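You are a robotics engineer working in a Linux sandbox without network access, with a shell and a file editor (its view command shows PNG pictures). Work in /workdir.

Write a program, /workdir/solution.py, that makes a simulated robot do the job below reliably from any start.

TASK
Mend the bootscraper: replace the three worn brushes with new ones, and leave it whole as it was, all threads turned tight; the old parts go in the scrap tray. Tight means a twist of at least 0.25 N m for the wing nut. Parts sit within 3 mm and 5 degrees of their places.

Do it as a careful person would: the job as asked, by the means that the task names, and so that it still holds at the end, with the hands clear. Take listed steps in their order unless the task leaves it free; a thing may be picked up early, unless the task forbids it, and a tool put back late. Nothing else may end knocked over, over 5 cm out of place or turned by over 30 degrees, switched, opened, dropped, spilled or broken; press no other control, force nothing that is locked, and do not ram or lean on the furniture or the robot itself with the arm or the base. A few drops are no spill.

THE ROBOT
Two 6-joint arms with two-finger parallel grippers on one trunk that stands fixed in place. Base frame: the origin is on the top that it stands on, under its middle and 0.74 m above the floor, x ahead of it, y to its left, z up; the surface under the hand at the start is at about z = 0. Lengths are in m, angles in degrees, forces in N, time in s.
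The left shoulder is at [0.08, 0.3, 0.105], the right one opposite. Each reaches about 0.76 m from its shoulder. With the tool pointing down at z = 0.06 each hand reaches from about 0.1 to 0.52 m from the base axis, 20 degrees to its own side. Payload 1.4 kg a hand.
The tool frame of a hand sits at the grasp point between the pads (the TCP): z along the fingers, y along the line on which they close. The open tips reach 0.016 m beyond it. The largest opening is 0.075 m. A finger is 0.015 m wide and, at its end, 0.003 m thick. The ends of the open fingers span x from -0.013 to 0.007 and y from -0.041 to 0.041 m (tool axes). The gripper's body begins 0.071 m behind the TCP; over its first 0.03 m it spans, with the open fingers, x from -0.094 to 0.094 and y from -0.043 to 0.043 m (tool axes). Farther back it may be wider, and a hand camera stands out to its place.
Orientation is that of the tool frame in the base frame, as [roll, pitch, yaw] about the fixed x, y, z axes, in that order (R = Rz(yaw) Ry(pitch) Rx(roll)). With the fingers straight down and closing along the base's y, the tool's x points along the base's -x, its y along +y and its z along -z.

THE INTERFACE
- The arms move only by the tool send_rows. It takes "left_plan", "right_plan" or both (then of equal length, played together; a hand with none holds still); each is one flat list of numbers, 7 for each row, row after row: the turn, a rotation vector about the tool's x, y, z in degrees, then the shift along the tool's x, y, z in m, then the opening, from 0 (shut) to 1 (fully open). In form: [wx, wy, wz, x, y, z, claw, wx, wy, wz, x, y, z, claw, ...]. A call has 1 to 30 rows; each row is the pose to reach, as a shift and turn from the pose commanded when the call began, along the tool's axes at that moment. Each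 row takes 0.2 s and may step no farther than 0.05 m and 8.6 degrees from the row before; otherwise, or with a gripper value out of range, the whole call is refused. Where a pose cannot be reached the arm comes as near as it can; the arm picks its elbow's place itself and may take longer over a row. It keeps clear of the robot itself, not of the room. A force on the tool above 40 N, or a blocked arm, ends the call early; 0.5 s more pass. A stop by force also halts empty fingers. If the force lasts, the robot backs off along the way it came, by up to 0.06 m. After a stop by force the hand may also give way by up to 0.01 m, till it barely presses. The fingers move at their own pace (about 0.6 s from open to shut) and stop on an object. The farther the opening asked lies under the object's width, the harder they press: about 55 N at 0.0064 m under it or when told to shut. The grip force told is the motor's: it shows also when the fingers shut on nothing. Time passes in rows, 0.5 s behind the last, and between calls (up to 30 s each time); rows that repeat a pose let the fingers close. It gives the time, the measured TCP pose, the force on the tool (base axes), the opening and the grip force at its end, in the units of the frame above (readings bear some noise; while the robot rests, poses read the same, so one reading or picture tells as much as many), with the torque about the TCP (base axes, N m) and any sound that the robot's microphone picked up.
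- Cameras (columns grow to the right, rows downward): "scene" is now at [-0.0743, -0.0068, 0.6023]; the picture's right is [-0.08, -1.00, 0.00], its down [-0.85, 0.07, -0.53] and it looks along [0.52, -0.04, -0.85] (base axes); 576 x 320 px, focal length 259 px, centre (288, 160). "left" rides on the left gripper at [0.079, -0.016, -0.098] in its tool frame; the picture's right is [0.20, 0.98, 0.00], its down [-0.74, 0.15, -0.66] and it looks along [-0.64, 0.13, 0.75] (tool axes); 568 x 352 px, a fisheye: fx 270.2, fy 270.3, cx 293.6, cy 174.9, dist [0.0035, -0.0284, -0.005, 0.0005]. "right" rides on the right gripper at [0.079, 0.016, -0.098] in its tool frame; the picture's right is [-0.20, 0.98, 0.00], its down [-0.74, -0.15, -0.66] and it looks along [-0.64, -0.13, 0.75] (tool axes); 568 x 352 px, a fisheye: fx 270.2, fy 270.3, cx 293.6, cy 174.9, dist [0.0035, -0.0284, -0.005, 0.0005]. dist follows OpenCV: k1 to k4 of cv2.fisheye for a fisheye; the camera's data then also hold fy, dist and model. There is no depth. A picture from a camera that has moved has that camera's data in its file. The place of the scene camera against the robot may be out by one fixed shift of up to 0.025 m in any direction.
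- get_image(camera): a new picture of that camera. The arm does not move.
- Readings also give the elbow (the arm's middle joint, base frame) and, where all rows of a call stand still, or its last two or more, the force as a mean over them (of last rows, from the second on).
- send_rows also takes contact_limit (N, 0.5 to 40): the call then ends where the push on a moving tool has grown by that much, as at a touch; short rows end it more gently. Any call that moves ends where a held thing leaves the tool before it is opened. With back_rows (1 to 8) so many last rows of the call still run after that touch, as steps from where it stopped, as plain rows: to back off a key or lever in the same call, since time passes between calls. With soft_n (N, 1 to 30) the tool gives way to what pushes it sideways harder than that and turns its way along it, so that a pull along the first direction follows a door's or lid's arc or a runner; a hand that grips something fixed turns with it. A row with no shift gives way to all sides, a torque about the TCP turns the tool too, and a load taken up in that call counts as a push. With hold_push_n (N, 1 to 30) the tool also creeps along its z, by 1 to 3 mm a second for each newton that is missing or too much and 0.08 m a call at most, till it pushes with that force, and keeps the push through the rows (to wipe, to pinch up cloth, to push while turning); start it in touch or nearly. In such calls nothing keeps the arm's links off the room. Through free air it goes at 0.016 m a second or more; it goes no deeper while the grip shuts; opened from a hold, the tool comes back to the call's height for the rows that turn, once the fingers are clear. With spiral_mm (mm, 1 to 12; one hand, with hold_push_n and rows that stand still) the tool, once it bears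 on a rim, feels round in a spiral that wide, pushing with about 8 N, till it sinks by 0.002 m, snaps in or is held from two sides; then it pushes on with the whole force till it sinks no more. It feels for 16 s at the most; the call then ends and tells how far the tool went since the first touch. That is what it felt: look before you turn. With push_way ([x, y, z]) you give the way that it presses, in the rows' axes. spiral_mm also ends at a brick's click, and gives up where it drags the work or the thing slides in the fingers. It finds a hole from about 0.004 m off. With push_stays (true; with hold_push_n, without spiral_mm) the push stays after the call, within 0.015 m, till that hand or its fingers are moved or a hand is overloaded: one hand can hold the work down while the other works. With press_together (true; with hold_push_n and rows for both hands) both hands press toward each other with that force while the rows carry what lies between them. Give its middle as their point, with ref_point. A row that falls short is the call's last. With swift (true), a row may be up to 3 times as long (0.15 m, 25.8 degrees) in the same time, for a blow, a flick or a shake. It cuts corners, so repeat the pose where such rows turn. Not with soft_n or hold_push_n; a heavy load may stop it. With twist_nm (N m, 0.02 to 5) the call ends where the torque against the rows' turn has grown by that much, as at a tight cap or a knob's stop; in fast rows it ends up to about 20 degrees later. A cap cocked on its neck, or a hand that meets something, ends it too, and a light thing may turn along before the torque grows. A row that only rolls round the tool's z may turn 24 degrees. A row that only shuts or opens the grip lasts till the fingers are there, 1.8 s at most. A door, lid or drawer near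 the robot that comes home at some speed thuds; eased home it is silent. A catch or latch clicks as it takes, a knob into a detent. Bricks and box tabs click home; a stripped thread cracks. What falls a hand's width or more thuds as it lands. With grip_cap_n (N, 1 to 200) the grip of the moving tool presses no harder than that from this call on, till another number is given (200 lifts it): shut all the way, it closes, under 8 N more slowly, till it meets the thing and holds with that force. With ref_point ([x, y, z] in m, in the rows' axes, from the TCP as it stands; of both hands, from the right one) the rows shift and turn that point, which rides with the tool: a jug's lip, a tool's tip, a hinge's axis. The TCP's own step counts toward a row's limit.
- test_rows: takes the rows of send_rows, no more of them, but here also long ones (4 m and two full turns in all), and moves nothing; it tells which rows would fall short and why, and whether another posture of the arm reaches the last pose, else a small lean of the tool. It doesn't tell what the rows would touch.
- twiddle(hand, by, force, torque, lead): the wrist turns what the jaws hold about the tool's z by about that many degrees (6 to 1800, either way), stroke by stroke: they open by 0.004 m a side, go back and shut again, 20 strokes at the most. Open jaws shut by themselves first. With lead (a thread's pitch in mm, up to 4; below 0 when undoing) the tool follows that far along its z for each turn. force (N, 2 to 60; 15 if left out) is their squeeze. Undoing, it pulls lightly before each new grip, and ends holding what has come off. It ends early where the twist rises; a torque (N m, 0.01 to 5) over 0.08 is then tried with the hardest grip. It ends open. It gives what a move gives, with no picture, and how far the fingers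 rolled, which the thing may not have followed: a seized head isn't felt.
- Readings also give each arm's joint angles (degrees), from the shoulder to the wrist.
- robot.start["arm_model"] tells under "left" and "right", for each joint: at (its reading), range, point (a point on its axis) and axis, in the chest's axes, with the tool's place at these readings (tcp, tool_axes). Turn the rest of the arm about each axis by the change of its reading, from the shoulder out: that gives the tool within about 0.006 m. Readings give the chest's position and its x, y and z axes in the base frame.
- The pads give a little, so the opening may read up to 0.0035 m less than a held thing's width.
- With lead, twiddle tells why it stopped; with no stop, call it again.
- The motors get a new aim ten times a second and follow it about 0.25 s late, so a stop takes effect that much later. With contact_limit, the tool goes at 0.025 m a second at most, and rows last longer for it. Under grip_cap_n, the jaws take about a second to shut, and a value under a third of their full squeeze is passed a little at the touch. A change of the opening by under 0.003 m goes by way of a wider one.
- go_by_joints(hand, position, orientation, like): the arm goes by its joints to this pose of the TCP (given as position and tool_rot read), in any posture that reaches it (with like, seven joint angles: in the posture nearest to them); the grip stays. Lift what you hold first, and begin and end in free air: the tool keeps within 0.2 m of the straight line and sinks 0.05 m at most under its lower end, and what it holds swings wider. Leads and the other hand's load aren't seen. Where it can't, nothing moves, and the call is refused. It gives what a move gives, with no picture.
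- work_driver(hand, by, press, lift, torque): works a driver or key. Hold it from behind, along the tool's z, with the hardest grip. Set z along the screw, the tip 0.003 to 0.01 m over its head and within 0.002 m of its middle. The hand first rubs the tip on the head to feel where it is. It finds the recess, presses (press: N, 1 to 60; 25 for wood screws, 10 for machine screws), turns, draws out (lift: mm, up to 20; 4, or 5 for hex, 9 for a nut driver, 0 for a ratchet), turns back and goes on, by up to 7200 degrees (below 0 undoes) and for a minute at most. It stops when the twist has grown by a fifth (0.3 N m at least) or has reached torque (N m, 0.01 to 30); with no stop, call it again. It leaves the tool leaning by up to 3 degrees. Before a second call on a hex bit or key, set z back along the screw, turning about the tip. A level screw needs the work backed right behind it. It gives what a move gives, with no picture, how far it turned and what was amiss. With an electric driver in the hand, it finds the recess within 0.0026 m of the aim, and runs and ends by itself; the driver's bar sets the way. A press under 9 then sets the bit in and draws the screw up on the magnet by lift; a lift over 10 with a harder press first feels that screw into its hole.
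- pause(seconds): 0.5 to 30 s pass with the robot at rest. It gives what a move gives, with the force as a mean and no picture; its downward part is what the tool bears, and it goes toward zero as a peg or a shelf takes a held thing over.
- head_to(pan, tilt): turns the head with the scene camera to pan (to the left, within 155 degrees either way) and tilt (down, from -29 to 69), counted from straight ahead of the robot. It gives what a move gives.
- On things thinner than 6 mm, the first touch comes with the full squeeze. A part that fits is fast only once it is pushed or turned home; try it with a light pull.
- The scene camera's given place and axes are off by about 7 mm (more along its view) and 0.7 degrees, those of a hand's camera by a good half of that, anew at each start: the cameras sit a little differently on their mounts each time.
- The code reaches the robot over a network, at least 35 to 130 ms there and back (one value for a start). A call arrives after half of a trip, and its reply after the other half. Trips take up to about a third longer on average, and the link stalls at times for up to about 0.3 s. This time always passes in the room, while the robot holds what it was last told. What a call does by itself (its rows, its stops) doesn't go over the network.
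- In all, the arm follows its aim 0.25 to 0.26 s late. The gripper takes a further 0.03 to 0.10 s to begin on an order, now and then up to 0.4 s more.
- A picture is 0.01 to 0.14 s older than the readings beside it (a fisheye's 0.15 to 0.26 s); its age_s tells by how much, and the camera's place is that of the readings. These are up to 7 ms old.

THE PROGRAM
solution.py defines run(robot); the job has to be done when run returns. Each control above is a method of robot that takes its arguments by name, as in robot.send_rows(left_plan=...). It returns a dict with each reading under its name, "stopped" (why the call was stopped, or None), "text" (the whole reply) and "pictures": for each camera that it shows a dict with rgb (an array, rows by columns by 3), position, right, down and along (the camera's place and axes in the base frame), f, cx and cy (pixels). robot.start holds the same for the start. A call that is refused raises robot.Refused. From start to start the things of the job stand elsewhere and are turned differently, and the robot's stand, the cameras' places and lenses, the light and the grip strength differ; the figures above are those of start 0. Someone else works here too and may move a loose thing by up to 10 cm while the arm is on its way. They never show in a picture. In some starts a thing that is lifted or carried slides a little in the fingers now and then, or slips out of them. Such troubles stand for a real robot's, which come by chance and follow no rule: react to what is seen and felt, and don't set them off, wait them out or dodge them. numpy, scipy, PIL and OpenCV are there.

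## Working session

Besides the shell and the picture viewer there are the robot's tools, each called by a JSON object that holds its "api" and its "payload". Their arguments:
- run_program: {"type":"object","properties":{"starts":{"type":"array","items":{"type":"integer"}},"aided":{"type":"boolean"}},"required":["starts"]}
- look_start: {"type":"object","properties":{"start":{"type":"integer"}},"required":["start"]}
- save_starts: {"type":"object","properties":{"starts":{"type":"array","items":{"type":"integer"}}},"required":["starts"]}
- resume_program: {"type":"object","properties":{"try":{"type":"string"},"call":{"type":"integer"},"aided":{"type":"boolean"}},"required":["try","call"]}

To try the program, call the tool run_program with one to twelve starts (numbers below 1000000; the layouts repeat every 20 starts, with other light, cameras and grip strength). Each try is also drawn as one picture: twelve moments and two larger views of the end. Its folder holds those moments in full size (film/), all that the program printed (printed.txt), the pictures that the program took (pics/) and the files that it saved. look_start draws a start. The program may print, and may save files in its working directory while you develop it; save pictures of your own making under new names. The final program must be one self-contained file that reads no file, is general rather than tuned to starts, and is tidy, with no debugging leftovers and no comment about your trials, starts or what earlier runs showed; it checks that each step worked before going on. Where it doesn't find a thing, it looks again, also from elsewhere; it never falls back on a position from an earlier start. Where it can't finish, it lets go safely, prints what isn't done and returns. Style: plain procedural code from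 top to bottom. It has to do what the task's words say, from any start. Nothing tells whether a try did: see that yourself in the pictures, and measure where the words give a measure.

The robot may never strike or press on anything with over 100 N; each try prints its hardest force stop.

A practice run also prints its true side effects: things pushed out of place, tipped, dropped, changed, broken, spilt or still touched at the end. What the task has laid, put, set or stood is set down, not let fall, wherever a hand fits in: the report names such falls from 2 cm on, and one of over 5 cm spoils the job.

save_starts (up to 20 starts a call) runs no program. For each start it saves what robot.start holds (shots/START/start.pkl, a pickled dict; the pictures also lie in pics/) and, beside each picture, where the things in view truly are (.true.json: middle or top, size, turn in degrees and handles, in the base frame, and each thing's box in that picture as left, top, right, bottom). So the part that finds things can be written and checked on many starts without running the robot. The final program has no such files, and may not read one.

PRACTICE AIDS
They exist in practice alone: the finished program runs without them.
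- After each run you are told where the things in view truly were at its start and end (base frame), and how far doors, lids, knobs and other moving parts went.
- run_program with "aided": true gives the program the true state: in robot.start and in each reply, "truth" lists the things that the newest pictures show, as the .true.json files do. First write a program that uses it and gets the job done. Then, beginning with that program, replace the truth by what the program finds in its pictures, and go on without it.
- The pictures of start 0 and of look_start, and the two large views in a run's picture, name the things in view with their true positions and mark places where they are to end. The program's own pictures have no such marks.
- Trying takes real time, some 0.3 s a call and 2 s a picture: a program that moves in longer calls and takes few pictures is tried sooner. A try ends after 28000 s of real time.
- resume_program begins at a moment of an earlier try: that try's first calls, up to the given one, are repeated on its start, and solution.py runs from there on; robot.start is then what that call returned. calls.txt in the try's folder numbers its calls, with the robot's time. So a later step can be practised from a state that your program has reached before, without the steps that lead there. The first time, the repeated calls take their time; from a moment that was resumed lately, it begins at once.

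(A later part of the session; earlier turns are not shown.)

View /workdir/runs/007_start0/film.png

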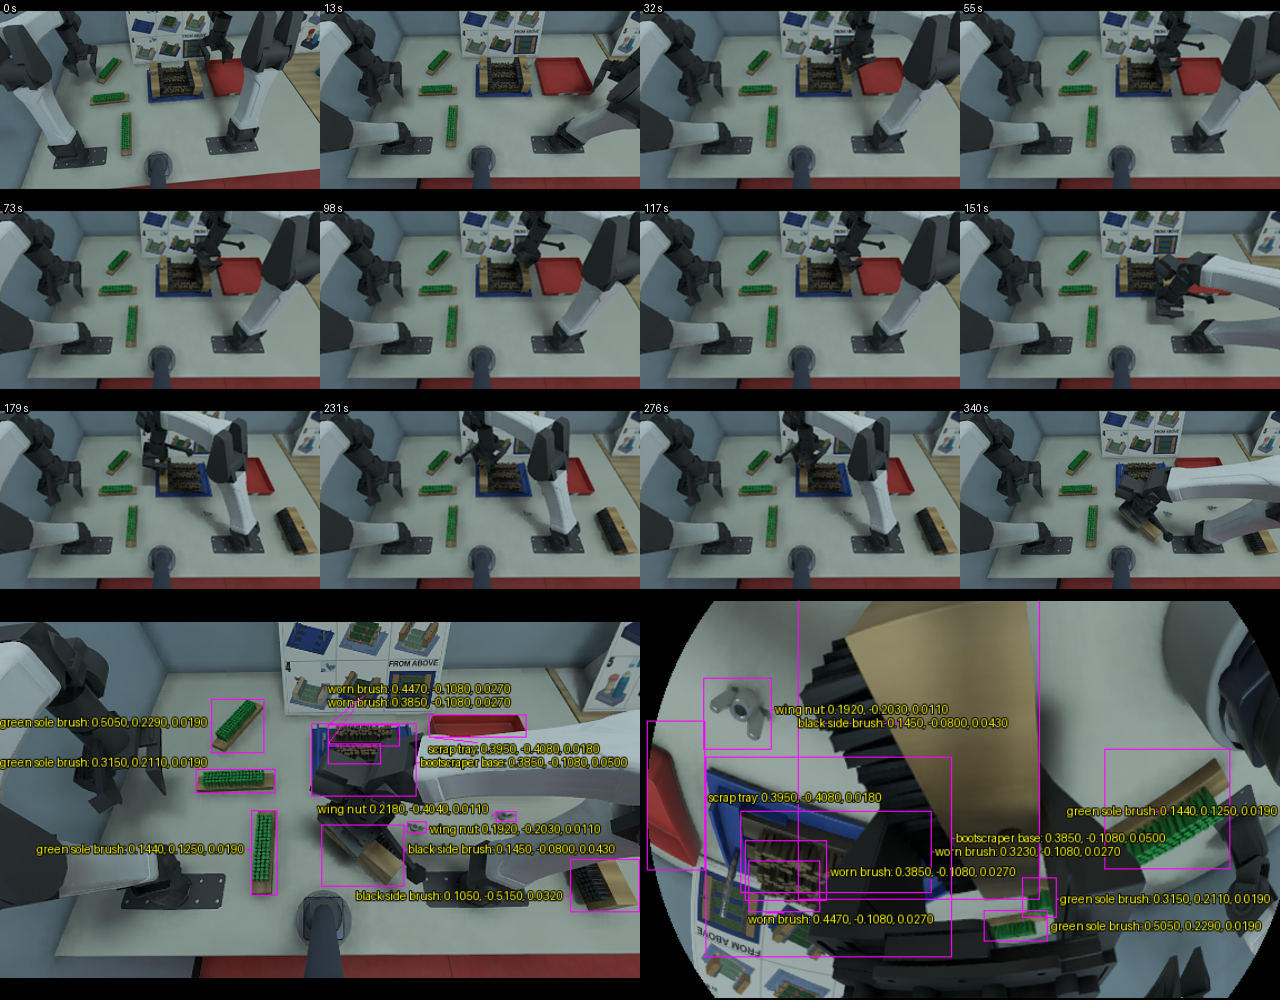

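```bash
cd /workdir/runs; ls -la --time-style=full-iso 007_start*/ | grep -E "007|log.txt|calls|printed|film.png"; ls -la --time-style=full-iso /workdir/solution.py; head -5 007_start0/calls.txt; grep -n -E "STEP|GRIP|TROUBLE|PECK|sunk|short|load|ENDS|GBJ|TEXT|TEST" 007_start5/log.txt | cut -c1-1200
```

```text
007_start0/:
-rw-r--r--  1 agent agent    4200 1970-01-01 00:00:00.000000000 +0000 calls.txt
-rw-r--r--  1 agent agent 1351246 1970-01-01 00:00:00.000000000 +0000 film.png
-rw-r--r--  1 agent agent   34821 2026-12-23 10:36:54.506980034 +0000 log.txt
-rw-r--r--  1 agent agent     455 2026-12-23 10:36:54.504140434 +0000 printed.txt
007_start17/:
-rw-r--r--  1 agent agent     4070 1970-01-01 00:00:00.000000000 +0000 calls.txt
-rw-r--r--  1 agent agent  1265051 1970-01-01 00:00:00.000000000 +0000 film.png
-rw-r--r--  1 agent agent    34145 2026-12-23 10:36:59.250069213 +0000 log.txt
-rw-r--r--  1 agent agent      308 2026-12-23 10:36:59.244140221 +0000 printed.txt
007_start2/:
-rw-r--r--  1 agent agent    2438 1970-01-01 00:00:00.000000000 +0000 calls.txt
-rw-r--r--  1 agent agent 1360412 1970-01-01 00:00:00.000000000 +0000 film.png
-rw-r--r--  1 agent agent   19706 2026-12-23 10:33:12.864610203 +0000 log.txt
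-rw-r--r--  1 agent agent     474 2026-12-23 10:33:12.860150388 +0000 printed.txt
007_start3/:
-rw-r--r--  1 agent agent    2247 1970-01-01 00:00:00.000000000 +0000 calls.txt
-rw-r--r--  1 agent agent 1332639 1970-01-01 00:00:00.000000000 +0000 film.png
-rw-r--r--  1 agent agent   19481 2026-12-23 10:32:58.776794981 +0000 log.txt
-rw-r--r--  1 agent agent     462 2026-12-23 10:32:58.772151020 +0000 printed.txt
007_start5/:
-rw-r--r--  1 agent agent    5260 1970-01-01 00:00:00.000000000 +0000 calls.txt
-rw-r--r--  1 agent agent 1286887 1970-01-01 00:00:00.000000000 +0000 film.png
-rw-r--r--  1 agent agent   47218 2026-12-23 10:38:51.043365905 +0000 log.txt
-rw-r--r--  1 agent agent       0 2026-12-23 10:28:16.581184348 +0000 printed.txt
-rw-r--r-- 1 agent agent 66607 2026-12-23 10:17:43.268389301 +0000 /workdir/solution.py
1 1.2 s head_to
2 1.3 s get_image
3 2.4 s send_rows
4 4.0 s send_rows
5 5.2 s send_rows
1:STEP 1 call 0 survey () cpu 0
4:ENDS {'left': np.float64(0.545), 'right': np.float64(-0.6650000000000001)}
36:TEST every row is in reach
39:GBJ time_s: 23.3 | left_position: [0.2011, 0.3955, 0.1495] | left_tool_rot: [179.9, 0.5, -146.6] | left_ft_force: [1.0, -0.1, -0.4] | left_moment: [-0.02, 0.01, -0.04] | left_finger_gap: 0.075 | left_gripper_force: 0.0 | left_joint angles: [-33.9, -12.8, 0.0, 110.3, 82.0, 90.1, -0.5] | left_elbow: [0.0277, 0.2781, 0.362] | right_position: [0.2502, -0.2989, 0.1295] | right_tool_rot: [179.7, 0.2, -179.3] | right_ft_force: [0.6, -0.3, 0.5] | right_moment: [-0.01, 0.0, 0.01] | right_finger_gap: 0.075 | right_gripper_force: 0.0 | right_joint angles: [0.2, -8.4, 0.0, 111.4, 76.9, 89.7, -0.5] | right_elbow: [0.041, -0.3001, 0.3661] | chest position: [0.0001, -0.0001, 0.1049] | chest axes: [[1.0, 0.0, 0.0], [0.0, 1.0, 0.0], [0.0, 0.0,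 1.0]] | head pan, tilt: [0.0, 60.0]
42:STEP 2 call 18 unscrew ('right',) cpu 8
147:STEP 3 call 82 bring ('right wing nut',) cpu 10
152:  short -0.5
158:GRIP right wing nut right [-0.003  0.     0.019] lean 10 0
178:PECK (-4, 0) [-3.3  1.3] [-3.6  0.3] sunk 0.8
183:PECK (-3, 0) [-2.7  0.9] [-3.4  0.1] sunk 0.5
188:PECK (-2, 0) [-1.4  1. ] [-2.4  0.6] sunk 0.6
193:PECK (-1, 0) [-0.6 -0.5] [ 0.8 -0.2] sunk 5.8
198:PECK (0, 0) [-0.1  1. ] [ 1.  -0.3] sunk 5.9
203:PECK (1, 0) [1.5 0.4] [ 0.9 -0.5] sunk 5.8
208:PECK (2, 0) [2.5 0.1] [ 1.1 -0.3] sunk 5.5
213:PECK (3, 0) [3.  0.5] [ 1.1 -0.8] sunk 5.7
218:PECK (4, 0) [5.  0.3] [ 4.  -0.5] sunk 0.3
223:PECK (0, -4) [ 0.1 -3.3] [-0.3 -3.3] sunk 0.8
228:PECK (0, -3) [-1.1 -2.7] [-0.3 -3.4] sunk 0.7
233:PECK (0, -2) [ 1.1 -1.6] [0.5 0.2] sunk 5.5
238:PECK (0, -1) [ 0.  -0.3] [0.3 0.6] sunk 5.7
243:PECK (0, 1) [1.8 1.5] [0.2 0.8] sunk 5.4
248:PECK (0, 2) [0.1 1. ] [0.1 0.9] sunk 5.3
253:PECK (0, 3) [1.7 3.2] [1.  3.5] sunk 0.2
258:PECK (0, 4) [-0.5  4.3] [-0.5  3.5] sunk 0.2
260:STEP 4 call 147 bring ('right wing nut', 'base') cpu 12
270:  sunk 5.9
273:  short -1.0
279:STEP 5 call 156 tighten ('right',) cpu 12
371:TEXT time_s: 352.8 | left_position: [0.2015, 0.3971, 0.1517] | left_tool_rot: [179.8, 1.3, -146.0] | left_ft_force: [-0.2, -0.5, 0.5] | left_moment: [0.01, -0.01, 0.0] | left_finger_gap: 0.075 | left_gripper_force: 0.0 | left_joint angles: [-34.2, -13.2, 0.0, 109.9, 81.9, 90.2, -0.2] | left_elbow: [0.027, 0.277, 0.3622] | right_position: [0.3348, -0.1661, 0.1026] | right_tool_rot: [-178.1, 6.9, -174.4] | right_ft_force: [0.2, -0.3, 0.5] | right_moment: [-0.02, -0.04, -0.07] | right_finger_gap: 0.0148 | right_gripper_force: 58.7 | right_joint angles: [25.4, 11.2, 0.0, 96.6, 66.5, 94.1, 19.8] | right_elbow: [0.1239, -0.2691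, 0.364] | right joints allow a turn about the tool's z of: [100.0, -140.0] | chest position: [0.0001, -0.0001, 0.1049] | chest axes: [[1.0, 0.0, 0.0], [0.0, 1.0, 0.0], [0.0, 0.0, 1.0]] | head pan, tilt: [0.0, 60.0] | stopped in row 24 (right hand): the torque grew by the amount asked; the commanded pose is now the measured one
```

```bash
cd /workdir/runs; awk '/^STEP 4/,0' 007_start5/log.txt | grep -v -E "PHOTO|  see " | cut -c1-250 | tail -130
```

```text
t222 c157 r [ 345.5 -156.3  142.6] yaw -24.4 z [ 9.1 -3.8] lag [ 0.5  0.6 -0.5  0.1 -0.5 -0.2] F [-1.7 -0.6 -2. ] Mz 0.06 gap 75.0 0.2   
   fit 0.98 surprise 0.6 [-0.8 -0.4 -0.4] [-0.1  0.1  0.1]
 travel height 0.14 room 16.3 rows 10
t225 c159 r [ 345.8 -162.6  142.8] yaw 45.6 z [6.9 6.7] lag [-0.1  0.6 -0.5  0.5  0.7  0.4] F [-0.9 -1.4 -1.3] Mz -0.06 gap 75.0 0.1   
   fit 0.94 surprise 1.9 [-1.   1.8  0.2] [0.2 0.1 0.2]
t226 c161 r [ 346.4 -160.8  114.3] yaw 45.7 z [7. 7.] lag [-0.1  0.7 -1.   0.7  0.5  0.2] F [3.3 1.1 1.7] Mz -0.03 gap 75.0 0.0   
t228 c162 r [ 346.8 -161.2  114.3] yaw 45.7 z [7.1 6.8] lag [-0.1  0.8 -1.   0.7  0.8  0.2] F [2.1 0.  1.6] Mz -0.05 gap 15.6 59.2   
t230 c163 r [ 347.7 -157.8  113.8] yaw -63.2 z [ 4.6 -9.2] lag [ 0.2 -0.7 -0.3 -0.1 -0.  -1.1] F [-2.1 -0.1  1.1] Mz 0.12 gap 15.6 58.6 {'swift': True, 'twist_nm': 0.3}  
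      TRUE right wing nut [ 335. -160.  104.] 117.0 0 est-true [13.   0.3  0.6] -0.2 base [0.335, -0.058] -90.0 est-true [12.3 -0.2]
t231 c164 r [ 348.1 -157.8  111.6] yaw -63.8 z [ 4.1 -9.4] lag [ 0.2 -0.3 -0.3  0.  -0.  -0.5] F [ 0.1 -0.1  1. ] Mz 0.02 gap 74.8 0.0   
t234 c165 r [ 349.4 -161.   113.5] yaw 115.8 z [-4.4  8.8] lag [-0.  -0.2  0.  -0.1  0.5  0.6] F [2.4 0.2 1. ] Mz -0.05 gap 74.8 0.1 {'swift': True}  
   fit 0.97 surprise 3.4 [-0.4  2.4  0.1] [0.1 0.  0.5]
t236 c167 r [ 349.4 -160.8  113. ] yaw 116.0 z [-4.4  8.7] lag [-0.1  0.3 -0.6  0.5  0.6  0.4] F [0.7 0.  0.3] Mz 0.05 gap 74.8 0.1   
t237 c168 r [ 349.1 -160.9  113. ] yaw 115.9 z [-4.4  8.7] lag [-0.1  0.2 -0.5  0.5  0.6  0.5] F [2.2 0.4 1.3] Mz -0.02 gap 15.6 58.7   
t240 c169 r [ 347.9 -158.3  112.3] yaw -63.3 z [ 4.5 -9.9] lag [ 0.2 -0.6 -0.2  0.2  0.5 -0.8] F [-3.2 -1.2 -0.6] Mz 0.1 gap 15.6 59.7 {'swift': True, 'twist_nm': 0.3}  
      TRUE right wing nut [ 335. -160.  104.] -63.0 0 est-true [13.4  1.6 -0. ] -0.3 base [0.335, -0.058] -90.0 est-true [12.6  1. ]
t241 c170 r [ 348.5 -157.9  110.7] yaw -63.8 z [ 4.2 -9.9] lag [ 0.2 -0.3 -0.3  0.2  0.4 -0.3] F [-0.3  0.3  0. ] Mz 0.0 gap 75.0 0.0   
t244 c171 r [ 349.9 -160.7  112.4] yaw 115.9 z [-4.6  8.8] lag [-0.2 -0.1  0.  -0.   0.4  0.4] F [-2.6 -2.9 -2.5] Mz -0.06 gap 75.0 0.2 {'swift': True}  
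t246 c172 r [ 349.1 -160.7  112.6] yaw 116.0 z [-4.8  8.8] lag [-0.2 -0.1 -0.   0.2  0.3  0.3] F [ 0.  -1.1 -0.2] Mz -0.01 gap 15.6 59.3   
t249 c173 r [ 348.  -157.9  111.9] yaw -63.6 z [ 4.5 -9.7] lag [ 0.2 -0.7 -0.2  0.2  0.2 -0.7] F [-1.3  0.1  1.1] Mz 0.03 gap 15.6 59.1 {'swift': True, 'twist_nm': 0.3}  
      TRUE right wing nut [ 335. -160.  103.] 118.0 0 est-true [13.4  1.6  0.4] -1.6 base [0.335, -0.058] -90.0 est-true [12.6  1. ]
t250 c174 r [ 348.  -157.4  109.3] yaw -63.9 z [ 4.  -9.8] lag [ 0.3 -0.2 -0.2  0.1  0.1 -0.3] F [-3.1 -2.1 -1. ] Mz 0.0 gap 75.0 0.1   
t253 c175 r [ 350.5 -161.2  111.7] yaw 115.8 z [-4.3  8.7] lag [-0.2 -0.3  0.2 -0.3  0.7  0.5] F [-2.4 -1.4 -1.5] Mz -0.05 gap 75.0 0.1 {'swift': True}  
t254 c176 r [ 349.4 -160.7  111.5] yaw 116.0 z [-4.6  8.7] lag [-0.1 -0.3  0.2 -0.1  0.5  0.4] F [-2.  -1.4 -0.6] Mz 0.01 gap 15.6 58.7   
t257 c177 r [ 347.7 -157.8  110.5] yaw -63.7 z [ 4.3 -9.4] lag [ 0.1 -0.7 -0.  -0.  -0.1 -0.7] F [-3.1 -0.5 -0.5] Mz 0.06 gap 15.6 59.3 {'swift': True, 'twist_nm': 0.3}  
      TRUE right wing nut [ 335. -160.  102.] -62.0 0 est-true [13.4  1.6  0.7] -1.7 base [0.335, -0.058] -90.0 est-true [12.6  1. ]
t259 c178 r [ 348.1 -156.9  110.4] yaw -64.2 z [ 4.4 -9.4] lag [ 0.3 -0.7  0.  -0.2 -0.  -0.1] F [-0.5 -0.6  1.1] Mz 0.0 gap 75.0 0.1   
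t262 c179 r [ 350.2 -161.   110.8] yaw 116.1 z [-4.4  8.7] lag [-0.2 -0.2  0.2 -0.2  0.6  0.3] F [-2.8 -1.2 -2. ] Mz -0.05 gap 75.0 0.1 {'swift': True}  
   fit 0.98 surprise 0.9 [-1.2  0.8 -0.3] [0.  0.1 0.1]
t263 c181 r [ 350.4 -160.2  111.1] yaw 115.9 z [-4.4  8.8] lag [-0.2  0.8 -0.9  0.5  0.5 -0.2] F [ 2.1 -0.2  0.7] Mz -0.03 gap 75.0 0.0   
t264 c182 r [ 349.6 -160.9  110.8] yaw 115.8 z [-4.5  8.7] lag [-0.2  0.8 -0.8  0.7  0.5 -0.2] F [3.  0.1 2.1] Mz 0.02 gap 15.6 59.0   
t267 c183 r [ 348.2 -157.9  110. ] yaw -63.8 z [ 4.4 -9.5] lag [ 0.  -0.7 -0.1 -0.1  0.1 -0.7] F [-1.  -1.   1.6] Mz 0.07 gap 15.6 59.4 {'swift': True, 'twist_nm': 0.3}  
      TRUE right wing nut [ 335. -160.  102.] 119.0 0 est-true [13.1  2.   0.1] -2.8 base [0.335, -0.058] -90.0 est-true [12.2  1.5]
t268 c184 r [ 348.6 -157.5  108.9] yaw -64.1 z [ 4.3 -9.5] lag [ 0.  -0.5 -0.1 -0.1  0.1 -0.3] F [-1.3  0.7  0. ] Mz 0.0 gap 75.0 0.1   
t271 c185 r [ 349.6 -160.4  110.6] yaw 116.0 z [-4.4  8.7] lag [-0.1 -0.3  0.3 -0.2  0.6  0.4] F [ 0.5 -0.6 -0.5] Mz -0.03 gap 75.0 0.1 {'swift': True}  
t273 c186 r [ 348.8 -160.1  110.3] yaw 116.0 z [-4.6  8.8] lag [-0.1 -0.3  0.2 -0.1  0.4  0.4] F [-2.8 -1.7 -0.8] Mz -0.03 gap 15.6 58.9   
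t276 c187 r [ 348.2 -157.9  109.4] yaw -63.9 z [ 4.3 -9.6] lag [ 0.  -0.6 -0.2  0.1  0.  -0.6] F [-4.1 -3.6 -0.3] Mz 0.06 gap 15.6 58.8 {'swift': True, 'twist_nm': 0.3}  
      TRUE right wing nut [ 335. -160.  101.] -61.0 0 est-true [13.1  2.   0.5] -2.9 base [0.335, -0.058] -90.0 est-true [12.2  1.5]
t277 c188 r [ 347.9 -157.4  108.8] yaw -64.0 z [ 4.2 -9.7] lag [ 0.2 -0.5 -0.2  0.1  0.1 -0.3] F [-1.5 -0.9  1.9] Mz 0.01 gap 74.8 0.0   
t280 c189 r [ 349.6 -160.3  109.2] yaw 116.0 z [-4.5  8.9] lag [-0.2 -0.2  0.3 -0.3  0.4  0.3] F [-2.9 -0.8 -1. ] Mz -0.02 gap 74.8 0.0 {'swift': True}  
t281 c190 r [ 349.  -159.9  109.2] yaw 116.1 z [-4.8  8.7] lag [-0.1 -0.   0.   0.1  0.4  0.3] F [-2.   0.   0.9] Mz -0.04 gap 15.6 58.9   
t285 c191 r [ 347.8 -157.3  108.4] yaw -63.8 z [ 4.7 -9.8] lag [ 0.4 -0.8  0.1 -0.2  0.4 -0.5] F [-3.2 -1.5 -0.5] Mz 0.05 gap 15.6 58.9 {'swift': True, 'twist_nm': 0.3}  
      TRUE right wing nut [ 335. -160.  101.] 120.0 0 est-true [13.1  2.  -0.1] -3.8 base [0.335, -0.058] -90.0 est-true [12.2  1.5]
t286 c192 r [ 348.1 -158.2  106.4] yaw -64.0 z [  4.1 -10. ] lag [ 0.2 -0.3  0.  -0.1  0.3 -0.3] F [-0.8 -0.9 -0.1] Mz -0.01 gap 74.8 0.1   
t289 c193 r [ 350.  -160.6  108.6] yaw 116.3 z [-4.5  8.7] lag [-0.2 -0.2  0.2 -0.2  0.5 -0. ] F [-4.4 -1.9 -1.2] Mz -0.01 gap 74.8 0.1 {'swift': True}  
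   fit 0.98 surprise 1.0 [-1.  -0.1 -0.4] [-0.1  0.1  0.3]
t290 c195 r [ 350.5 -160.3  108.9] yaw 116.0 z [-4.3  9. ] lag [-0.3  0.7 -0.7  0.3  0.3 -0.4] F [3.5 1.  0.9] Mz 0.06 gap 74.8 0.0   
t292 c196 r [ 349.7 -160.5  108.8] yaw 116.0 z [-4.5  8.9] lag [-0.3  0.7 -0.6  0.5  0.3 -0.4] F [2.9 0.5 2.1] Mz 0.01 gap 15.6 59.1   
t295 c197 r [ 348.2 -157.3  108. ] yaw -63.9 z [ 4.5 -9.7] lag [ 0.2 -0.6 -0.1 -0.   0.2 -0.5] F [0.4 0.  2.5] Mz 0.06 gap 15.6 59.7 {'swift': True, 'twist_nm': 0.3}  
      TRUE right wing nut [ 335. -160.  100.] -60.0 0 est-true [13.   2.1  0.2] -3.9 base [0.335, -0.058] -90.0 est-true [11.7  1.6]
t296 c198 r [ 348.3 -157.3  106.7] yaw -64.1 z [ 4.2 -9.7] lag [ 0.1 -0.4 -0.1 -0.   0.1 -0.2] F [-0.1 -0.4  0.6] Mz 0.04 gap 74.6 0.1   
t299 c199 r [ 350.  -160.7  108.3] yaw 115.9 z [-4.3  8.7] lag [-0.2 -0.3  0.3 -0.3  0.6  0.4] F [-0.9 -0.8  0.7] Mz -0.02 gap 74.6 0.0 {'swift': True}  
t300 c200 r [ 349.2 -160.1  108.2] yaw 115.8 z [-4.6  8.8] lag [-0.2 -0.2  0.2 -0.1  0.4  0.5] F [-3.4 -2.3  0.4] Mz -0.05 gap 15.6 58.8   
t304 c201 r [ 348.2 -157.6  107.2] yaw -63.9 z [ 4.4 -9.7] lag [ 0.1 -0.6 -0.1 -0.1  0.2 -0.5] F [-2.4 -1.7 -0.4] Mz 0.08 gap 15.6 58.9 {'swift': True, 'twist_nm': 0.3}  
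      TRUE right wing nut [ 335. -160.   99.] 121.0 0 est-true [13.   2.1  0.6] -4.9 base [0.335, -0.058] -90.0 est-true [11.7  1.6]
t305 c202 r [ 348.  -157.7  104.6] yaw -63.9 z [ 3.9 -9.8] lag [ 0.1 -0.2 -0.  -0.   0.1 -0.4] F [-1.7  0.6 -0.1] Mz 0.04 gap 75.0 0.0   
t308 c203 r [ 349.6 -159.6  108. ] yaw 115.9 z [-4.3  8.8] lag [-0.1 -0.3  0.2 -0.3  0.5  0.6] F [ 1.3 -0.4 -0.5] Mz -0.07 gap 75.0 0.1 {'swift': True}  
t309 c204 r [ 348.8 -159.1  107.8] yaw 115.9 z [-4.5  8.8] lag [ 0.  -0.2  0.2 -0.2  0.4  0.6] F [-0.7 -0.9  0.6] Mz -0.04 gap 15.6 59.1   
t312 c205 r [ 348.7 -158.8  106.9] yaw -64.0 z [ 4.6 -9.8] lag [ 0.  -0.7 -0.1 -0.1  0.4 -0.6] F [ 0.4 -0.7  1.8] Mz 0.11 gap 15.6 58.6 {'swift': True, 'twist_nm': 0.3}  
      TRUE right wing nut [ 335. -160.   99.] -58.0 0 est-true [13.   2.1 -0. ] -6.0 base [0.335, -0.058] -90.0 est-true [11.7  1.6]
t313 c206 r [ 348.6 -158.   105.5] yaw -64.3 z [ 4.4 -9.9] lag [ 0.1 -0.4 -0.1 -0.1  0.4 -0.1] F [-0.6  0.4 -0.2] Mz 0.01 gap 74.8 0.1   
t316 c207 r [ 349.7 -160.6  106.4] yaw 116.2 z [-4.5  8.8] lag [-0.3 -0.3  0.4 -0.3  0.5  0.1] F [-1.6  0.  -1.8] Mz -0.03 gap 74.8 0.1 {'swift': True}  
   fit 0.98 surprise 0.4 [0.2 0.5 0.1] [ 0.  -0.   0.2]
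t318 c209 r [ 351.3 -158.5  108.8] yaw 116.1 z [-4.   9.1] lag [-0.1  0.6  0.   0.1  0.4 -0.2] F [ 1.4 -1.  -1.6] Mz 0.08 gap 74.8 0.1   
t319 c210 r [ 349.  -159.2  108.4] yaw 115.8 z [-4.5  8.9] lag [-0.   0.6  0.1  0.6  0.4  0. ] F [ 1.2 -0.4  0.4] Mz 0.02 gap 15.6 59.5   
t322 c211 r [ 348.4 -158.7  107.8] yaw -63.6 z [  4.7 -10. ] lag [ 0.2 -0.9 -0.2  0.2  0.6 -0.8] F [ 1.9 -0.6  4.3] Mz 0.12 gap 15.6 59.1 {'swift': True, 'twist_nm': 0.3}  
      TRUE right wing nut [ 335. -160.   98.] 124.0 0 est-true [13.5  2.3  0.4] -7.6 base [0.335, -0.058] -90.0 est-true [11.9  1.8]
t323 c212 r [ 348.4 -157.4  104.9] yaw -63.8 z [ 4.  -9.9] lag [ 0.2 -0.2 -0.3  0.2  0.2 -0.4] F [0.1 0.8 0.9] Mz 0.02 gap 75.0 0.0   
t326 c213 r [ 350.  -160.7  106.1] yaw 116.0 z [-4.5  8.6] lag [-0.2 -0.2  0.3 -0.1  0.6  0.3] F [-4.2 -2.  -1.6] Mz -0.04 gap 75.0 0.0 {'swift': True}  
t328 c214 r [ 349.3 -159.7  106.5] yaw 116.1 z [-4.8  8.7] lag [-0.1 -0.1 -0.   0.2  0.3  0.2] F [ 0.1 -1.8 -0.2] Mz -0.04 gap 15.6 58.9   
t338 c215 r [ 347.3 -158.7  106.1] yaw -29.4 z [ 8.9 -5.5] lag [ 0.1 -0.3  0.1 -0.3  0.1 -1. ] F [-1.5  0.3  0.7] Mz 0.08 gap 15.6 59.5 {'swift': False, 'twist_nm': 0.3}  
t340 c216 r [ 348.2 -157.9  105.7] yaw -63.7 z [ 4.5 -9.8] lag [ 0.2 -0.7 -0.1  0.1  0.3 -0.6] F [-1.1 -0.2  0.8] Mz 0.06 gap 15.6 59.1 {'swift': False, 'twist_nm': 0.3}  
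      TRUE right wing nut [ 335. -160.   97.] -55.0 0 est-true [13.5  2.3  0.7] -8.7 base [0.335, -0.058] -90.0 est-true [11.9  1.8]
t341 c217 r [ 347.1 -158.2  104.3] yaw -63.8 z [  3.8 -10.1] lag [ 0.2 -0.3 -0.3  0.6  0.3 -0.4] F [-2.  -1.5  0. ] Mz 0.01 gap 75.0 0.1   
t344 c218 r [ 350.9 -160.   105.7] yaw 116.0 z [-4.2  8.7] lag [-0.1 -0.2  0.3 -0.4  0.7  0.4] F [-3.5 -1.4 -2. ] Mz -0.05 gap 75.0 0.0 {'swift': True}  
t345 c219 r [ 349.3 -160.1  105.5] yaw 116.0 z [-4.7  8.7] lag [-0.1 -0.2  0.2 -0.1  0.4  0.4] F [-1.1 -1.4 -0.1] Mz -0.06 gap 15.6 59.0   
t353 c220 r [ 347.7 -159.5  105.1] yaw 4.3 z [10.3  0.1] lag [  1.1  -0.3   0.3  -4.   -4.3 -33.6] F [ 0.2 -0.3  0.5] Mz -0.07 gap 14.8 58.7 {'swift': False, 'twist_nm': 0.3} stopped in row 24 (right hand): the torque grew by the amount asked; the co
      TRUE right wing nut [ 335. -160.   97.] -156.0 0 est-true [13.5  2.3  0.1] -19.7 base [0.335, -0.058] -90.0 est-true [11.9  1.8]
TEXT time_s: 352.8 | left_position: [0.2015, 0.3971, 0.1517] | left_tool_rot: [179.8, 1.3, -146.0] | left_ft_force: [-0.2, -0.5, 0.5] | left_moment: [0.01, -0.01, 0.0] | left_finger_gap: 0.075 | left_gripper_force: 0.0 | left_joint angles: [-34.2, -1
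t354 c221 r [ 347.8 -159.6  105.1] yaw 4.2 z [10.3  0.1] lag [-0.   0.  -0.   0.   0.   0.1] F [ 0.8 -0.4  0.6] Mz -0.01 gap 75.0 0.0   
      TRUE right wing nut [ 335. -160.   97.] -156.0 0 est-true [13.5  2.3  0.1] -19.7 base [0.335, -0.058] -90.0 est-true [11.9  1.8]
t355 c222 r [ 347.7 -159.4  105.1] yaw 4.4 z [10.3  0.2] lag [ 0.   0.  -0.  -0.  -0.  -0.1] F [-0.1  0.7  0.2] Mz -0.04 gap 14.8 58.9   
t356 c223 r [ 347.6 -159.   105.1] yaw 4.3 z [10.3  0.2] lag [ 0.1  0.  -0.   0.   0.  -1.4] F [-1.6 -1.7 -0.7] Mz 0.13 gap 14.8 59.1   
      TRUE right wing nut [ 335. -160.   97.] -156.0 0 est-true [13.5  2.3  0.1] -19.7 base [0.335, -0.058] -90.0 est-true [11.9  1.8]
t357 c224 r [ 347.8 -159.4  105.1] yaw 3.9 z [10.2  0.2] lag [-0.1  0.1 -0.1  0.1 -0.1 -2.7] F [ 0.3 -1.1  0. ] Mz 0.25 gap 14.8 59.1   
      TRUE right wing nut [ 335. -160.   97.] -156.0 0 est-true [13.5  2.3  0.1] -19.7 base [0.335, -0.058] -90.0 est-true [11.9  1.8]
t358 c225 r [ 347.6 -158.7  105. ] yaw 2.8 z [10.3 -0.1] lag [ 0.1  0.1 -0.1  0.2  0.3 -2.9] F [ 0.6 -2.8  0.2] Mz 0.33 gap 14.8 59.4   
      TRUE right wing nut [ 335. -160.   97.] -157.0 0 est-true [13.5  2.3  0.1] -18.7 base [0.335, -0.058] -90.0 est-true [11.9  1.8]
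t359 c226 r [ 347.8 -159.1  105.1] yaw 1.3 z [10.3 -0.3] lag [-0.1  0.1 -0.1  0.3  0.4 -3.1] F [ 1.3 -1.   0.6] Mz 0.31 gap 14.8 59.1   
      TRUE right wing nut [ 335. -160.   97.] -159.0 0 est-true [13.5  2.3  0.1] -16.7 base [0.335, -0.058] -90.0 est-true [11.9  1.8]
t360 c227 r [ 347.6 -158.7  105. ] yaw 0.2 z [10.3 -0.6] lag [-0.   0.1 -0.1  0.3  0.6 -3.4] F [-0.6 -1.3 -0.4] Mz 0.36 gap 14.8 58.7   
      TRUE right wing nut [ 335. -160.   97.] -160.0 0 est-true [13.5  2.3  0.1] -15.7 base [0.335, -0.058] -90.0 est-true [11.9  1.8]
t361 c228 r [ 347.7 -158.8  105. ] yaw -1.2 z [10.3 -0.8] lag [-0.1  0.1 -0.1  0.5  0.8 -3.6] F [ 0.1 -1.5  0.7] Mz 0.41 gap 14.8 58.9   
      TRUE right wing nut [ 335. -160.   97.] -161.0 0 est-true [13.5  2.3  0.1] -14.7 base [0.335, -0.058] -90.0 est-true [11.9  1.8]
t362 c229 r [ 347.6 -158.3  105.2] yaw -2.5 z [10.3 -1.1] lag [-0.   0.1 -0.2  0.6  1.1 -3.7] F [-0.4 -2.9 -0.6] Mz 0.44 gap 14.8 59.4   
      TRUE right wing nut [ 335. -160.   97.] -162.0 0 est-true [13.5  2.3  0.1] -13.7 base [0.335, -0.058] -90.0 est-true [11.9  1.8]
t364 c230 r [ 347.9 -158.8  105.1] yaw -4.0 z [10.3 -1.4] lag [-0.2  0.2 -0.3  0.8  1.3 -3.9] F [-1.8 -2.1  0.5] Mz 0.39 gap 14.8 58.3   
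      TRUE right wing nut [ 335. -160.   97.] -164.0 0 est-true [13.5  2.3  0.1] -11.7 base [0.335, -0.058] -90.0 est-true [11.9  1.8]
t364 c231 r [ 347.4 -157.9  105.1] yaw -5.2 z [10.3 -1.6] lag [-0.1  0.1 -0.2  0.9  1.6 -4. ] F [ 0.4 -1.7 -0.3] Mz 0.47 gap 14.8 58.5   
      TRUE right wing nut [ 335. -160.   97.] -165.0 0 est-true [13.5  2.3  0.1] -10.7 base [0.335, -0.058] -90.0 est-true [11.9  1.8]
t366 c232 r [ 347.5 -157.8  105.2] yaw -6.4 z [10.3 -1.8] lag [-0.1  0.1 -0.2  0.9  1.7 -4.5] F [ 0.2 -2.1 -0.9] Mz 0.54 gap 14.8 59.0   
      TRUE right wing nut [ 335. -160.   97.] -166.0 0 est-true [13.5  2.3  0.1] -9.7 base [0.335, -0.058] -90.0 est-true [11.9  1.8]
t367 c233 r [ 347.2 -157.3  105. ] yaw -10.4 z [10.2 -2.6] lag [-0.1  0.1 -0.2  1.3  2.4 -5. ] F [ 2.4 -3.5  2.3] Mz 0.57 gap 14.8 59.2   
      TRUE right wing nut [ 335. -160.   97.] -170.0 0 est-true [13.5  2.3  0.1] -5.7 base [0.335, -0.058] -90.0 est-true [11.9  1.8]
t368 c234 r [ 347.1 -156.8  105. ] yaw -14.4 z [10.2 -3.3] lag [-0.1  0.  -0.1  1.7  3.1 -5.4] F [ 1.4 -3.2  2.8] Mz 0.62 gap 14.8 59.5   
      TRUE right wing nut [ 335. -160.   97.] -174.0 0 est-true [13.5  2.3  0.1] -1.7 base [0.335, -0.058] -90.0 est-true [11.9  1.8]
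t369 c235 r [ 347.1 -156.5  104.8] yaw -18.3 z [10.  -4.1] lag [-0.1  0.1 -0.2  2.2  3.7 -6.1] F [ 0.5 -4.5  1.2] Mz 0.68 gap 14.8 58.9   
      TRUE right wing nut [ 335. -160.   97.] -177.0 0 est-true [13.5  2.3  0.1] 1.3 base [0.335, -0.058] -90.0 est-true [11.9  1.8]
t370 c236 r [ 347.2 -156.4  104.9] yaw -22.5 z [ 9.8 -4.8] lag [-0.2  0.1 -0.2  2.7  4.2 -6.5] F [ 0.5 -4.4  3.8] Mz 0.7 gap 15.0 59.1   
      TRUE right wing nut [ 335. -160.   97.] 180.0 0 est-true [13.5  2.3  0.1] 4.3 base [0.335, -0.058] -90.0 est-true [11.9  1.8]
t371 c237 r [ 347.2 -156.1  104.9] yaw -26.1 z [ 9.5 -5.4] lag [-0.3  0.1 -0.2  3.2  4.6 -7.4] F [ 0.8 -4.8  2.3] Mz 0.87 gap 15.0 59.2   
      TRUE right wing nut [ 335. -160.   97.] 176.0 0 est-true [13.5  2.3  0.1] 8.3 base [0.335, -0.058] -90.0 est-true [11.9  1.8]
t372 c238 r [ 347.4 -155.9  105. ] yaw -30.3 z [ 9.3 -6.1] lag [-0.3  0.  -0.2  3.7  5.2 -7.8] F [ 0.8 -5.7  3.4] Mz 0.93 gap 15.2 59.2   
      TRUE right wing nut [ 335. -160.   97.] 173.0 0 est-true [13.5  2.3  0.1] 11.3 base [0.335, -0.058] -90.0 est-true [11.9  1.8]
t373 c239 r [ 347.4 -155.6  104.9] yaw -33.9 z [ 9.  -6.7] lag [-0.3 -0.  -0.2  4.2  5.6 -8.6] F [ 2.8 -5.2  5.4] Mz 1.06 gap 15.2 59.1   
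      TRUE right wing nut [ 335. -160.   97.] 169.0 0 est-true [13.5  2.3  0.1] 15.3 base [0.335, -0.058] -90.0 est-true [11.9  1.8]
t374 c240 r [ 347.6 -155.5  105. ] yaw -38.1 z [ 8.6 -7.2] lag [-0.4 -0.  -0.2  4.8  5.9 -9.1] F [-0.1 -6.1  1.7] Mz 1.16 gap 15.2 58.6   
      TRUE right wing nut [ 335. -160.   97.] 165.0 0 est-true [13.5  2.3  0.1] 19.3 base [0.335, -0.058] -90.0 est-true [11.9  1.8]
t375 c241 r [ 347.5 -155.   105.1] yaw -41.9 z [ 8.3 -7.7] lag [-0.4 -0.  -0.2  5.4  6.2 -9.7] F [ 3.2 -5.6  5. ] Mz 1.27 gap 15.2 58.6   
      TRUE right wing nut [ 335. -160.   97.] 162.0 0 est-true [13.5  2.3  0.1] 22.3 base [0.335, -0.058] -90.0 est-true [11.9  1.8]
t376 c242 r [ 347.5 -154.9  105. ] yaw -46.0 z [ 8.  -8.2] lag [ -0.3  -0.2   0.    5.9   6.6 -10. ] F [ 3.3 -5.3  5.4] Mz 1.27 gap 15.6 58.4   
      TRUE right wing nut [ 335. -160.   97.] 159.0 0 est-true [13.5  2.3  0.1] 25.3 base [0.335, -0.058] -90.0 est-true [11.9  1.8]
t377 c243 r [ 347.7 -154.2  104.8] yaw -49.9 z [ 7.4 -8.7] lag [ -0.3  -0.1  -0.1   6.5   6.8 -10.5] F [-0.4 -6.1  3.2] Mz 1.34 gap 16.2 58.8   
      TRUE right wing nut [ 335. -160.   97.] 156.0 0 est-true [13.5  2.3  0.1] 28.3 base [0.335, -0.058] -90.0 est-true [11.9  1.8]
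t378 c244 r [ 347.8 -153.8  104.8] yaw -54.1 z [ 6.9 -9. ] lag [ -0.3  -0.1  -0.1   7.2   6.9 -10.9] F [ 0.  -6.9  4.8] Mz 1.42 gap 16.4 59.1   
      TRUE right wing nut [ 335. -160.   97.] 153.0 0 est-true [13.5  2.3  0.1] 31.3 base [0.335, -0.058] -90.0 est-true [11.9  1.8]
t379 c245 r [ 363.1 -132.6  108.8] yaw -63.8 z [ 8.6 -3.7] lag [-0.4 -0.2 -0.3  3.7  2.7 -1.7] F [-0.3 -2.2  0.5] Mz 0.11 gap 75.0 1.5   
t380 c246 r [ 361.7 -132.6  137.3] yaw -63.6 z [ 8.4 -3.8] lag [-0.1 -0.6  0.9 -0.5  0.5 -0.3] F [-1.8 -1.5 -2. ] Mz 0.03 gap 74.8 0.1   
 travel height 0.16 room 15.1 rows 12
t383 c247 r [ 199.3 -440.   150. ] yaw -45.0 z [-0.4 -0.3] lag [ 0.4  0.4 -0.4  0.5  0.8  0.5] F [ 2.2 -1.   1.1] Mz -0.04 gap 74.8 0.0   
```

```bash
cd /workdir/runs; cat 007_start2/log.txt | cut -c1-220 | sed -n '1,90p'
```

```text
STEP 1 call 0 survey () cpu 0
PHOTO 0 scene
PHOTO 1 scene
ENDS {'left': np.float64(0.5850000000000001), 'right': np.float64(-0.5850000000000001)}
t2 c3 l [396.6 295.6 163. ] yaw 0.2 z [ 2.4 -0.5] lag [-0.   0.4  0.9 -0.5  0.2  0.1] F [ 4.8 -0.7  1.7] Mz 0.03 gap 74.9 0.1   
t4 c4 l [219.2 301.  160.9] yaw 0.0 z [0.2 0.2] lag [ 0.1  0.2 -0.5  0.5 -0.2  0.2] F [-0.9  0.1  0.5] Mz 0.0 gap 74.9 0.1   
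t5 c5 l [200.2 299.1 109.9] yaw -0.1 z [-14.9  -0.1] lag [-0.1 -0.4 -0.5  0.4  0.2 -0.2] F [-0.4  0.5  2.7] Mz -0.1 gap 74.9 0.1   
PHOTO 2 left
   fit 0.95 surprise 1.5 [ 1.9 -1.3 -3.3] [ 0.1  0.  -0. ]
 travel height 0.11 room 38.8 rows 7
t8 c7 l [199.1 438.9 149.3] yaw 43.8 z [-0.3  0.5] lag [-0.1  0.8  0.3  0.1  0.2 -0.2] F [ 0.4 -1.8 -1.4] Mz 0.01 gap 74.9 0.0   
t8 c8 r [ 395.7 -295.   169.7] yaw -0.0 z [3.7 0.6] lag [ 0.2  0.7  0.4 -0.3  0.  -0. ] F [ 4.3 -0.6  1.3] Mz 0.04 gap 74.9 0.1   
t10 c9 r [ 224.3 -299.7  161.8] yaw -0.0 z [ 0.8 -0. ] lag [ 0.3  0.8 -1.2  0.1 -0.4  0.4] F [1.3 0.1 1.2] Mz 0.04 gap 74.9 0.1   
t11 c10 r [ 200.7 -300.6  110. ] yaw -0.2 z [-14.8  -0.1] lag [ 0.2 -0.3 -0.6  0.4 -0.2  0.4] F [0.5 1.4 1.1] Mz 0.01 gap 74.9 0.1   
PHOTO 3 right
   fit 0.93 surprise 0.8 [ 1.3 -1.3 -1.8] [ 0.1 -0.  -0. ]
 travel height 0.11 room 38.9 rows 7
t14 c12 r [ 199.3 -436.3  149. ] yaw -44.0 z [ 0.  -0.1] lag [-0.   0.5  0.7  0.1  0.5  0.1] F [-1.4  1.5 -3.7] Mz 0.03 gap 74.9 0.0   
PHOTO 4 scene
  spots [('0.38', array([384.,  -4.,   0.]), -2)]
  spots [('0.67', array([ 393., -301.,    0.]), -1), ('0.34', array([-170.,  149.,    0.]), -1), ('0.33', array([-170., -130.,    0.]), -1)]
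  spots [('0.78', array([420., 329.,   0.]), -90), ('0.70', array([249., 262.,   0.]), 14), ('0.58', array([488., 289.,   0.]), -90)]
  spots []
  spots [('0.65', array([ 390., -304.,    0.]), -1)]
  see tray
   fit 0.88 surprise 2.1 [ 8.1  2.2 -1.6] [-0.4  0.4  0.5]
  spots [('0.70', array([420., 329.,   0.]), -90)]
  see new brush 1
   fit 1.00 surprise 0.8 [-4.  -2.9  0. ] [-0.  0. -3.]
  spots [('0.61', array([249., 262.,   0.]), 14)]
  see new brush 2
   fit 1.00 surprise 0.0 [ 0.3  0.4 -0.1] [-0.   0.  -0.3]
  spots [('0.50', array([484., 285.,   0.]), -90)]
  see new brush 3
   fit 0.97 surprise 0.1 [-0.9  3.2  0.1] [ 0.   0.  -0.1]
STEP 2 call 13 unscrew ('right',) cpu 7
 travel height 0.14 room 17.0 rows 11
t23 c14 r [ 376.9 -107.8  136. ] yaw 18.1 z [9.6 3.1] lag [-0.4 -0.9  0.9 -0.5 -0.4 -0.5] F [-4.5 -3.3 -3.3] Mz 0.01 gap 74.9 0.0   
PHOTO 5 right
  see base
   fit 0.70 surprise 1.7 [ 4.  -8.5 -2.6] [0.3 2.8 0.2]
TROUBLE the base was not at its place
t24 c16 r [ 384.4 -107.5  139.3] yaw 18.5 z [12.4  2.7] lag [-0.3 -1.   1.  -0.6 -0.4 -0.5] F [-4.  -2.1 -1.7] Mz 0.02 gap 74.9 0.2   
t25 c17 r [ 384.7 -108.   164.5] yaw 18.5 z [12.4  2.8] lag [-0.4 -0.5  0.4 -0.4 -0.5 -0.4] F [-3.7 -3.1 -2.9] Mz 0.04 gap 74.9 0.1   
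 travel height 0.14 room 17.0 rows 7
t27 c18 r [ 395.6 -113.7  135.1] yaw -31.3 z [ 8.4 -5.4] lag [ 0.3 -0.5 -0.4 -0.3 -0.2 -0.5] F [1.2 2.1 1.6] Mz 0.01 gap 74.9 0.0   
PHOTO 6 right
  see base
   fit 0.70 surprise 2.7 [ 2.2 -2.9 -0.3] [-0.4 -0.4 -0.2]
t29 c20 r [ 395.7 -114.4  103.4] yaw -31.5 z [ 8.1 -5.4] lag [ 0.1  0.9 -0.6  0.5 -0.5 -0.4] F [4.  1.5 1.5] Mz 0.05 gap 74.9 0.0   
t30 c21 r [ 402.4 -119.3  106.3] yaw -32.6 z [ 9.9 -5.9] lag [-0.4  0.1 -0.2 -0.7  0.7 -0.2] F [4.1 0.2 1. ] Mz -0.01 gap 2.9 60.2   
TROUBLE the fingers did not close on the hub of the right wing nut
t31 c22 r [ 401.9 -118.4  106.4] yaw -32.6 z [ 9.7 -5.5] lag [-0.5  0.1 -0.2 -0.6  0.3 -0.2] F [ 1.7  0.6 -0.3] Mz -0.05 gap 51.8 0.1   
t32 c23 r [ 400.9 -118.5  132.2] yaw -32.6 z [ 9.8 -5.6] lag [-0.2 -0.8  0.7 -0.4  0.4 -0.1] F [-3.5 -3.1 -2. ] Mz 0.0 gap 51.8 0.1   
 travel height 0.13 room 13.4 rows 9
t34 c24 r [ 396.1 -117.5  134.9] yaw 29.4 z [8.6 4.8] lag [-0.3 -0.3  0.4  0.5  0.3 -0.1] F [-5.  -3.3 -3.7] Mz -0.08 gap 74.9 0.1   
PHOTO 7 right
  see base
   fit 0.86 surprise 29.1 [-9.   2.5  0.3] [0.2 0.5 1.1]
t36 c26 r [ 393.1 -115.4  102.9] yaw 29.5 z [8.2 4.6] lag [-0.3  0.9 -0.6  0.3 -0.3 -0.4] F [6.5 3.4 2.2] Mz 0.04 gap 74.9 0.1   
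t38 c27 r [ 405.  -109.5  107.3] yaw 28.4 z [11.6  5.9] lag [-0.3  0.3 -0.7 -2.7  0.3  0.6] F [2.7 1.2 1.5] Mz -0.06 gap 2.9 59.9   
TROUBLE the fingers did not close on the hub of the right wing nut
t39 c28 r [ 397.8 -113.1  106.5] yaw 28.9 z [9.9 5.1] lag [-0.2  0.3 -0.6 -0.9  0.1  0.2] F [1.7 1.4 0.7] Mz -0.08 gap 51.5 0.0   
t40 c29 r [ 397.6 -113.9  130.2] yaw 28.9 z [9.8 5.1] lag [-0.3 -0.6  0.9 -0.6  0.1  0.1] F [-4.1 -1.6 -2.4] Mz -0.04 gap 51.5 0.0   
 travel height 0.13 room 11.7 rows 9
t42 c30 r [ 396.9 -115.3  135. ] yaw 94.0 z [-0.8  9.9] lag [-0.2 -0.2  0.1 -0.2  0.5  0.1] F [-1.8 -1.4 -1.3] Mz -0.05 gap 74.9 0.0   
PHOTO 8 right
  see base
   fit 0.87 surprise 11.2 [-1.8  5.   1.2] [ 0.6 -0.4  0.5]
t44 c32 r [ 394.  -117.   104.9] yaw 93.8 z [-0.8  9.8] lag [-0.4  0.6 -0.6  0.5  0.5  0.2] F [3.1 1.9 2.2] Mz 0.03 gap 74.9 0.1   
t45 c33 r [ 393.3 -116.5  105.2] yaw 94.0 z [-0.5 10.1] lag [-0.3  0.1  0.1 -0.   0.3  0.1] F [1.6 0.4 0.3] Mz -0.01 gap 15.1 60.2   
t46 c34 r [ 394.2 -114.9  105.3] yaw 118.9 z [-5.1  9. ] lag [-0.3 -0.4  0.4 -0.4  0.1  0.8] F [ 1.9 -0.5  1. ] Mz -0.06 gap 15.1 60.3 {'swift': False}  
      TRUE right wing nut [ 385. -110.   98.] 97.0 0 est-true [ 8.4 -3.2 -0.9] 22.3 base [0.385, -0.008] -90.0 est-true [ 3.1 -3.9]
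  rose 0.1 h 0.1
t48 c35 r [ 393.7 -113.3  105.1] yaw 119.5 z [-5.2  8.9] lag [-0.1 -0.3  0.3 -0.3  0.1  0.4] F [-1.1 -1.3  0.8] Mz -0.05 gap 74.9 0.1   
t50 c36 r [ 391.4 -112.   105. ] yaw -60.8 z [ 4.6 -8.7] lag [-0.1 -0.5  0.6 -0.3 -0.4 -0.4] F [-3.4 -1.1 -2.4] Mz 0.05 gap 74.9 0.0 {'swift': True}  
PHOTO 9 right
  see base
   fit 0.73 surprise 4.6 [-3.  -0.7  0.6] [-0.   0.2 -0.3]
t52 c38 r [ 391.  -110.3  104.5] yaw -60.5 z [ 5.1 -8.5] lag [-0.3  0.7 -0.5 -0.1 -0.5 -0. ] F [3.4 1.4 1.6] Mz 0.06 gap 74.9 0.0   
t53 c39 r [ 389.2 -111.6  104.5] yaw -60.3 z [ 5.  -8.9] lag [-0.2  0.4 -0.2  0.1 -0.2 -0.1] F [2.9 1.5 1.4] Mz -0.03 gap 14.8 60.1   
t56 c40 r [ 392.  -113.4  105.4] yaw 119.0 z [-5.2  9.6] lag [-0.3  0.6  1.1 -0.9 -0.8  0.5] F [ 1.2 -0.3 -5.7] Mz -0.08 gap 14.8 59.7 {'swift': True}  
      TRUE right wing nut [ 385. -110.   98.] -82.0 0 est-true [ 6.  -3.7 -0.3] 21.3 base [0.385, -0.008] -90.0 est-true [ 3.  -4.2]
  rose 1.0 h 0.7
t57 c41 r [ 391.7 -113.7  104.9] yaw 118.8 z [-5.3  9.8] lag [-0.4  0.6  1.3 -1.  -1.1  0.6] F [-0.3  0.3  1. ] Mz -0.03 gap 74.9 0.1   
t60 c42 r [ 390.8 -111.2  105.8] yaw -60.7 z [ 5.1 -8.4] lag [ 0.1 -0.6  0.7 -0.9 -0.5 -0.6] F [-4.  -1.7 -2.2] Mz 0.03 gap 74.9 0.0 {'swift': True}  
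t61 c43 r [ 389.6 -111.8  105.7] yaw -60.7 z [ 4.8 -8.6] lag [ 0.1 -0.5  0.6 -0.5 -0.5 -0.5] F [-2.3 -0.1  0.4] Mz 0.06 gap 14.8 59.6   
t64 c44 r [ 392.7 -114.3  107.1] yaw 118.8 z [-5.   9.5] lag [-0.4  0.7  0.8 -0.7 -0.7  0.7] F [-0.7 -1.5 -2.8] Mz -0.07 gap 14.8 59.7 {'swift': True}  
      TRUE right wing nut [ 385. -110.   99.] 97.0 0 est-true [ 6.  -3.7 -0.7] 22.3 base [0.385, -0.008] -90.0 est-true [ 3.  -4.2]
  rose 1.4 h 1.3
```

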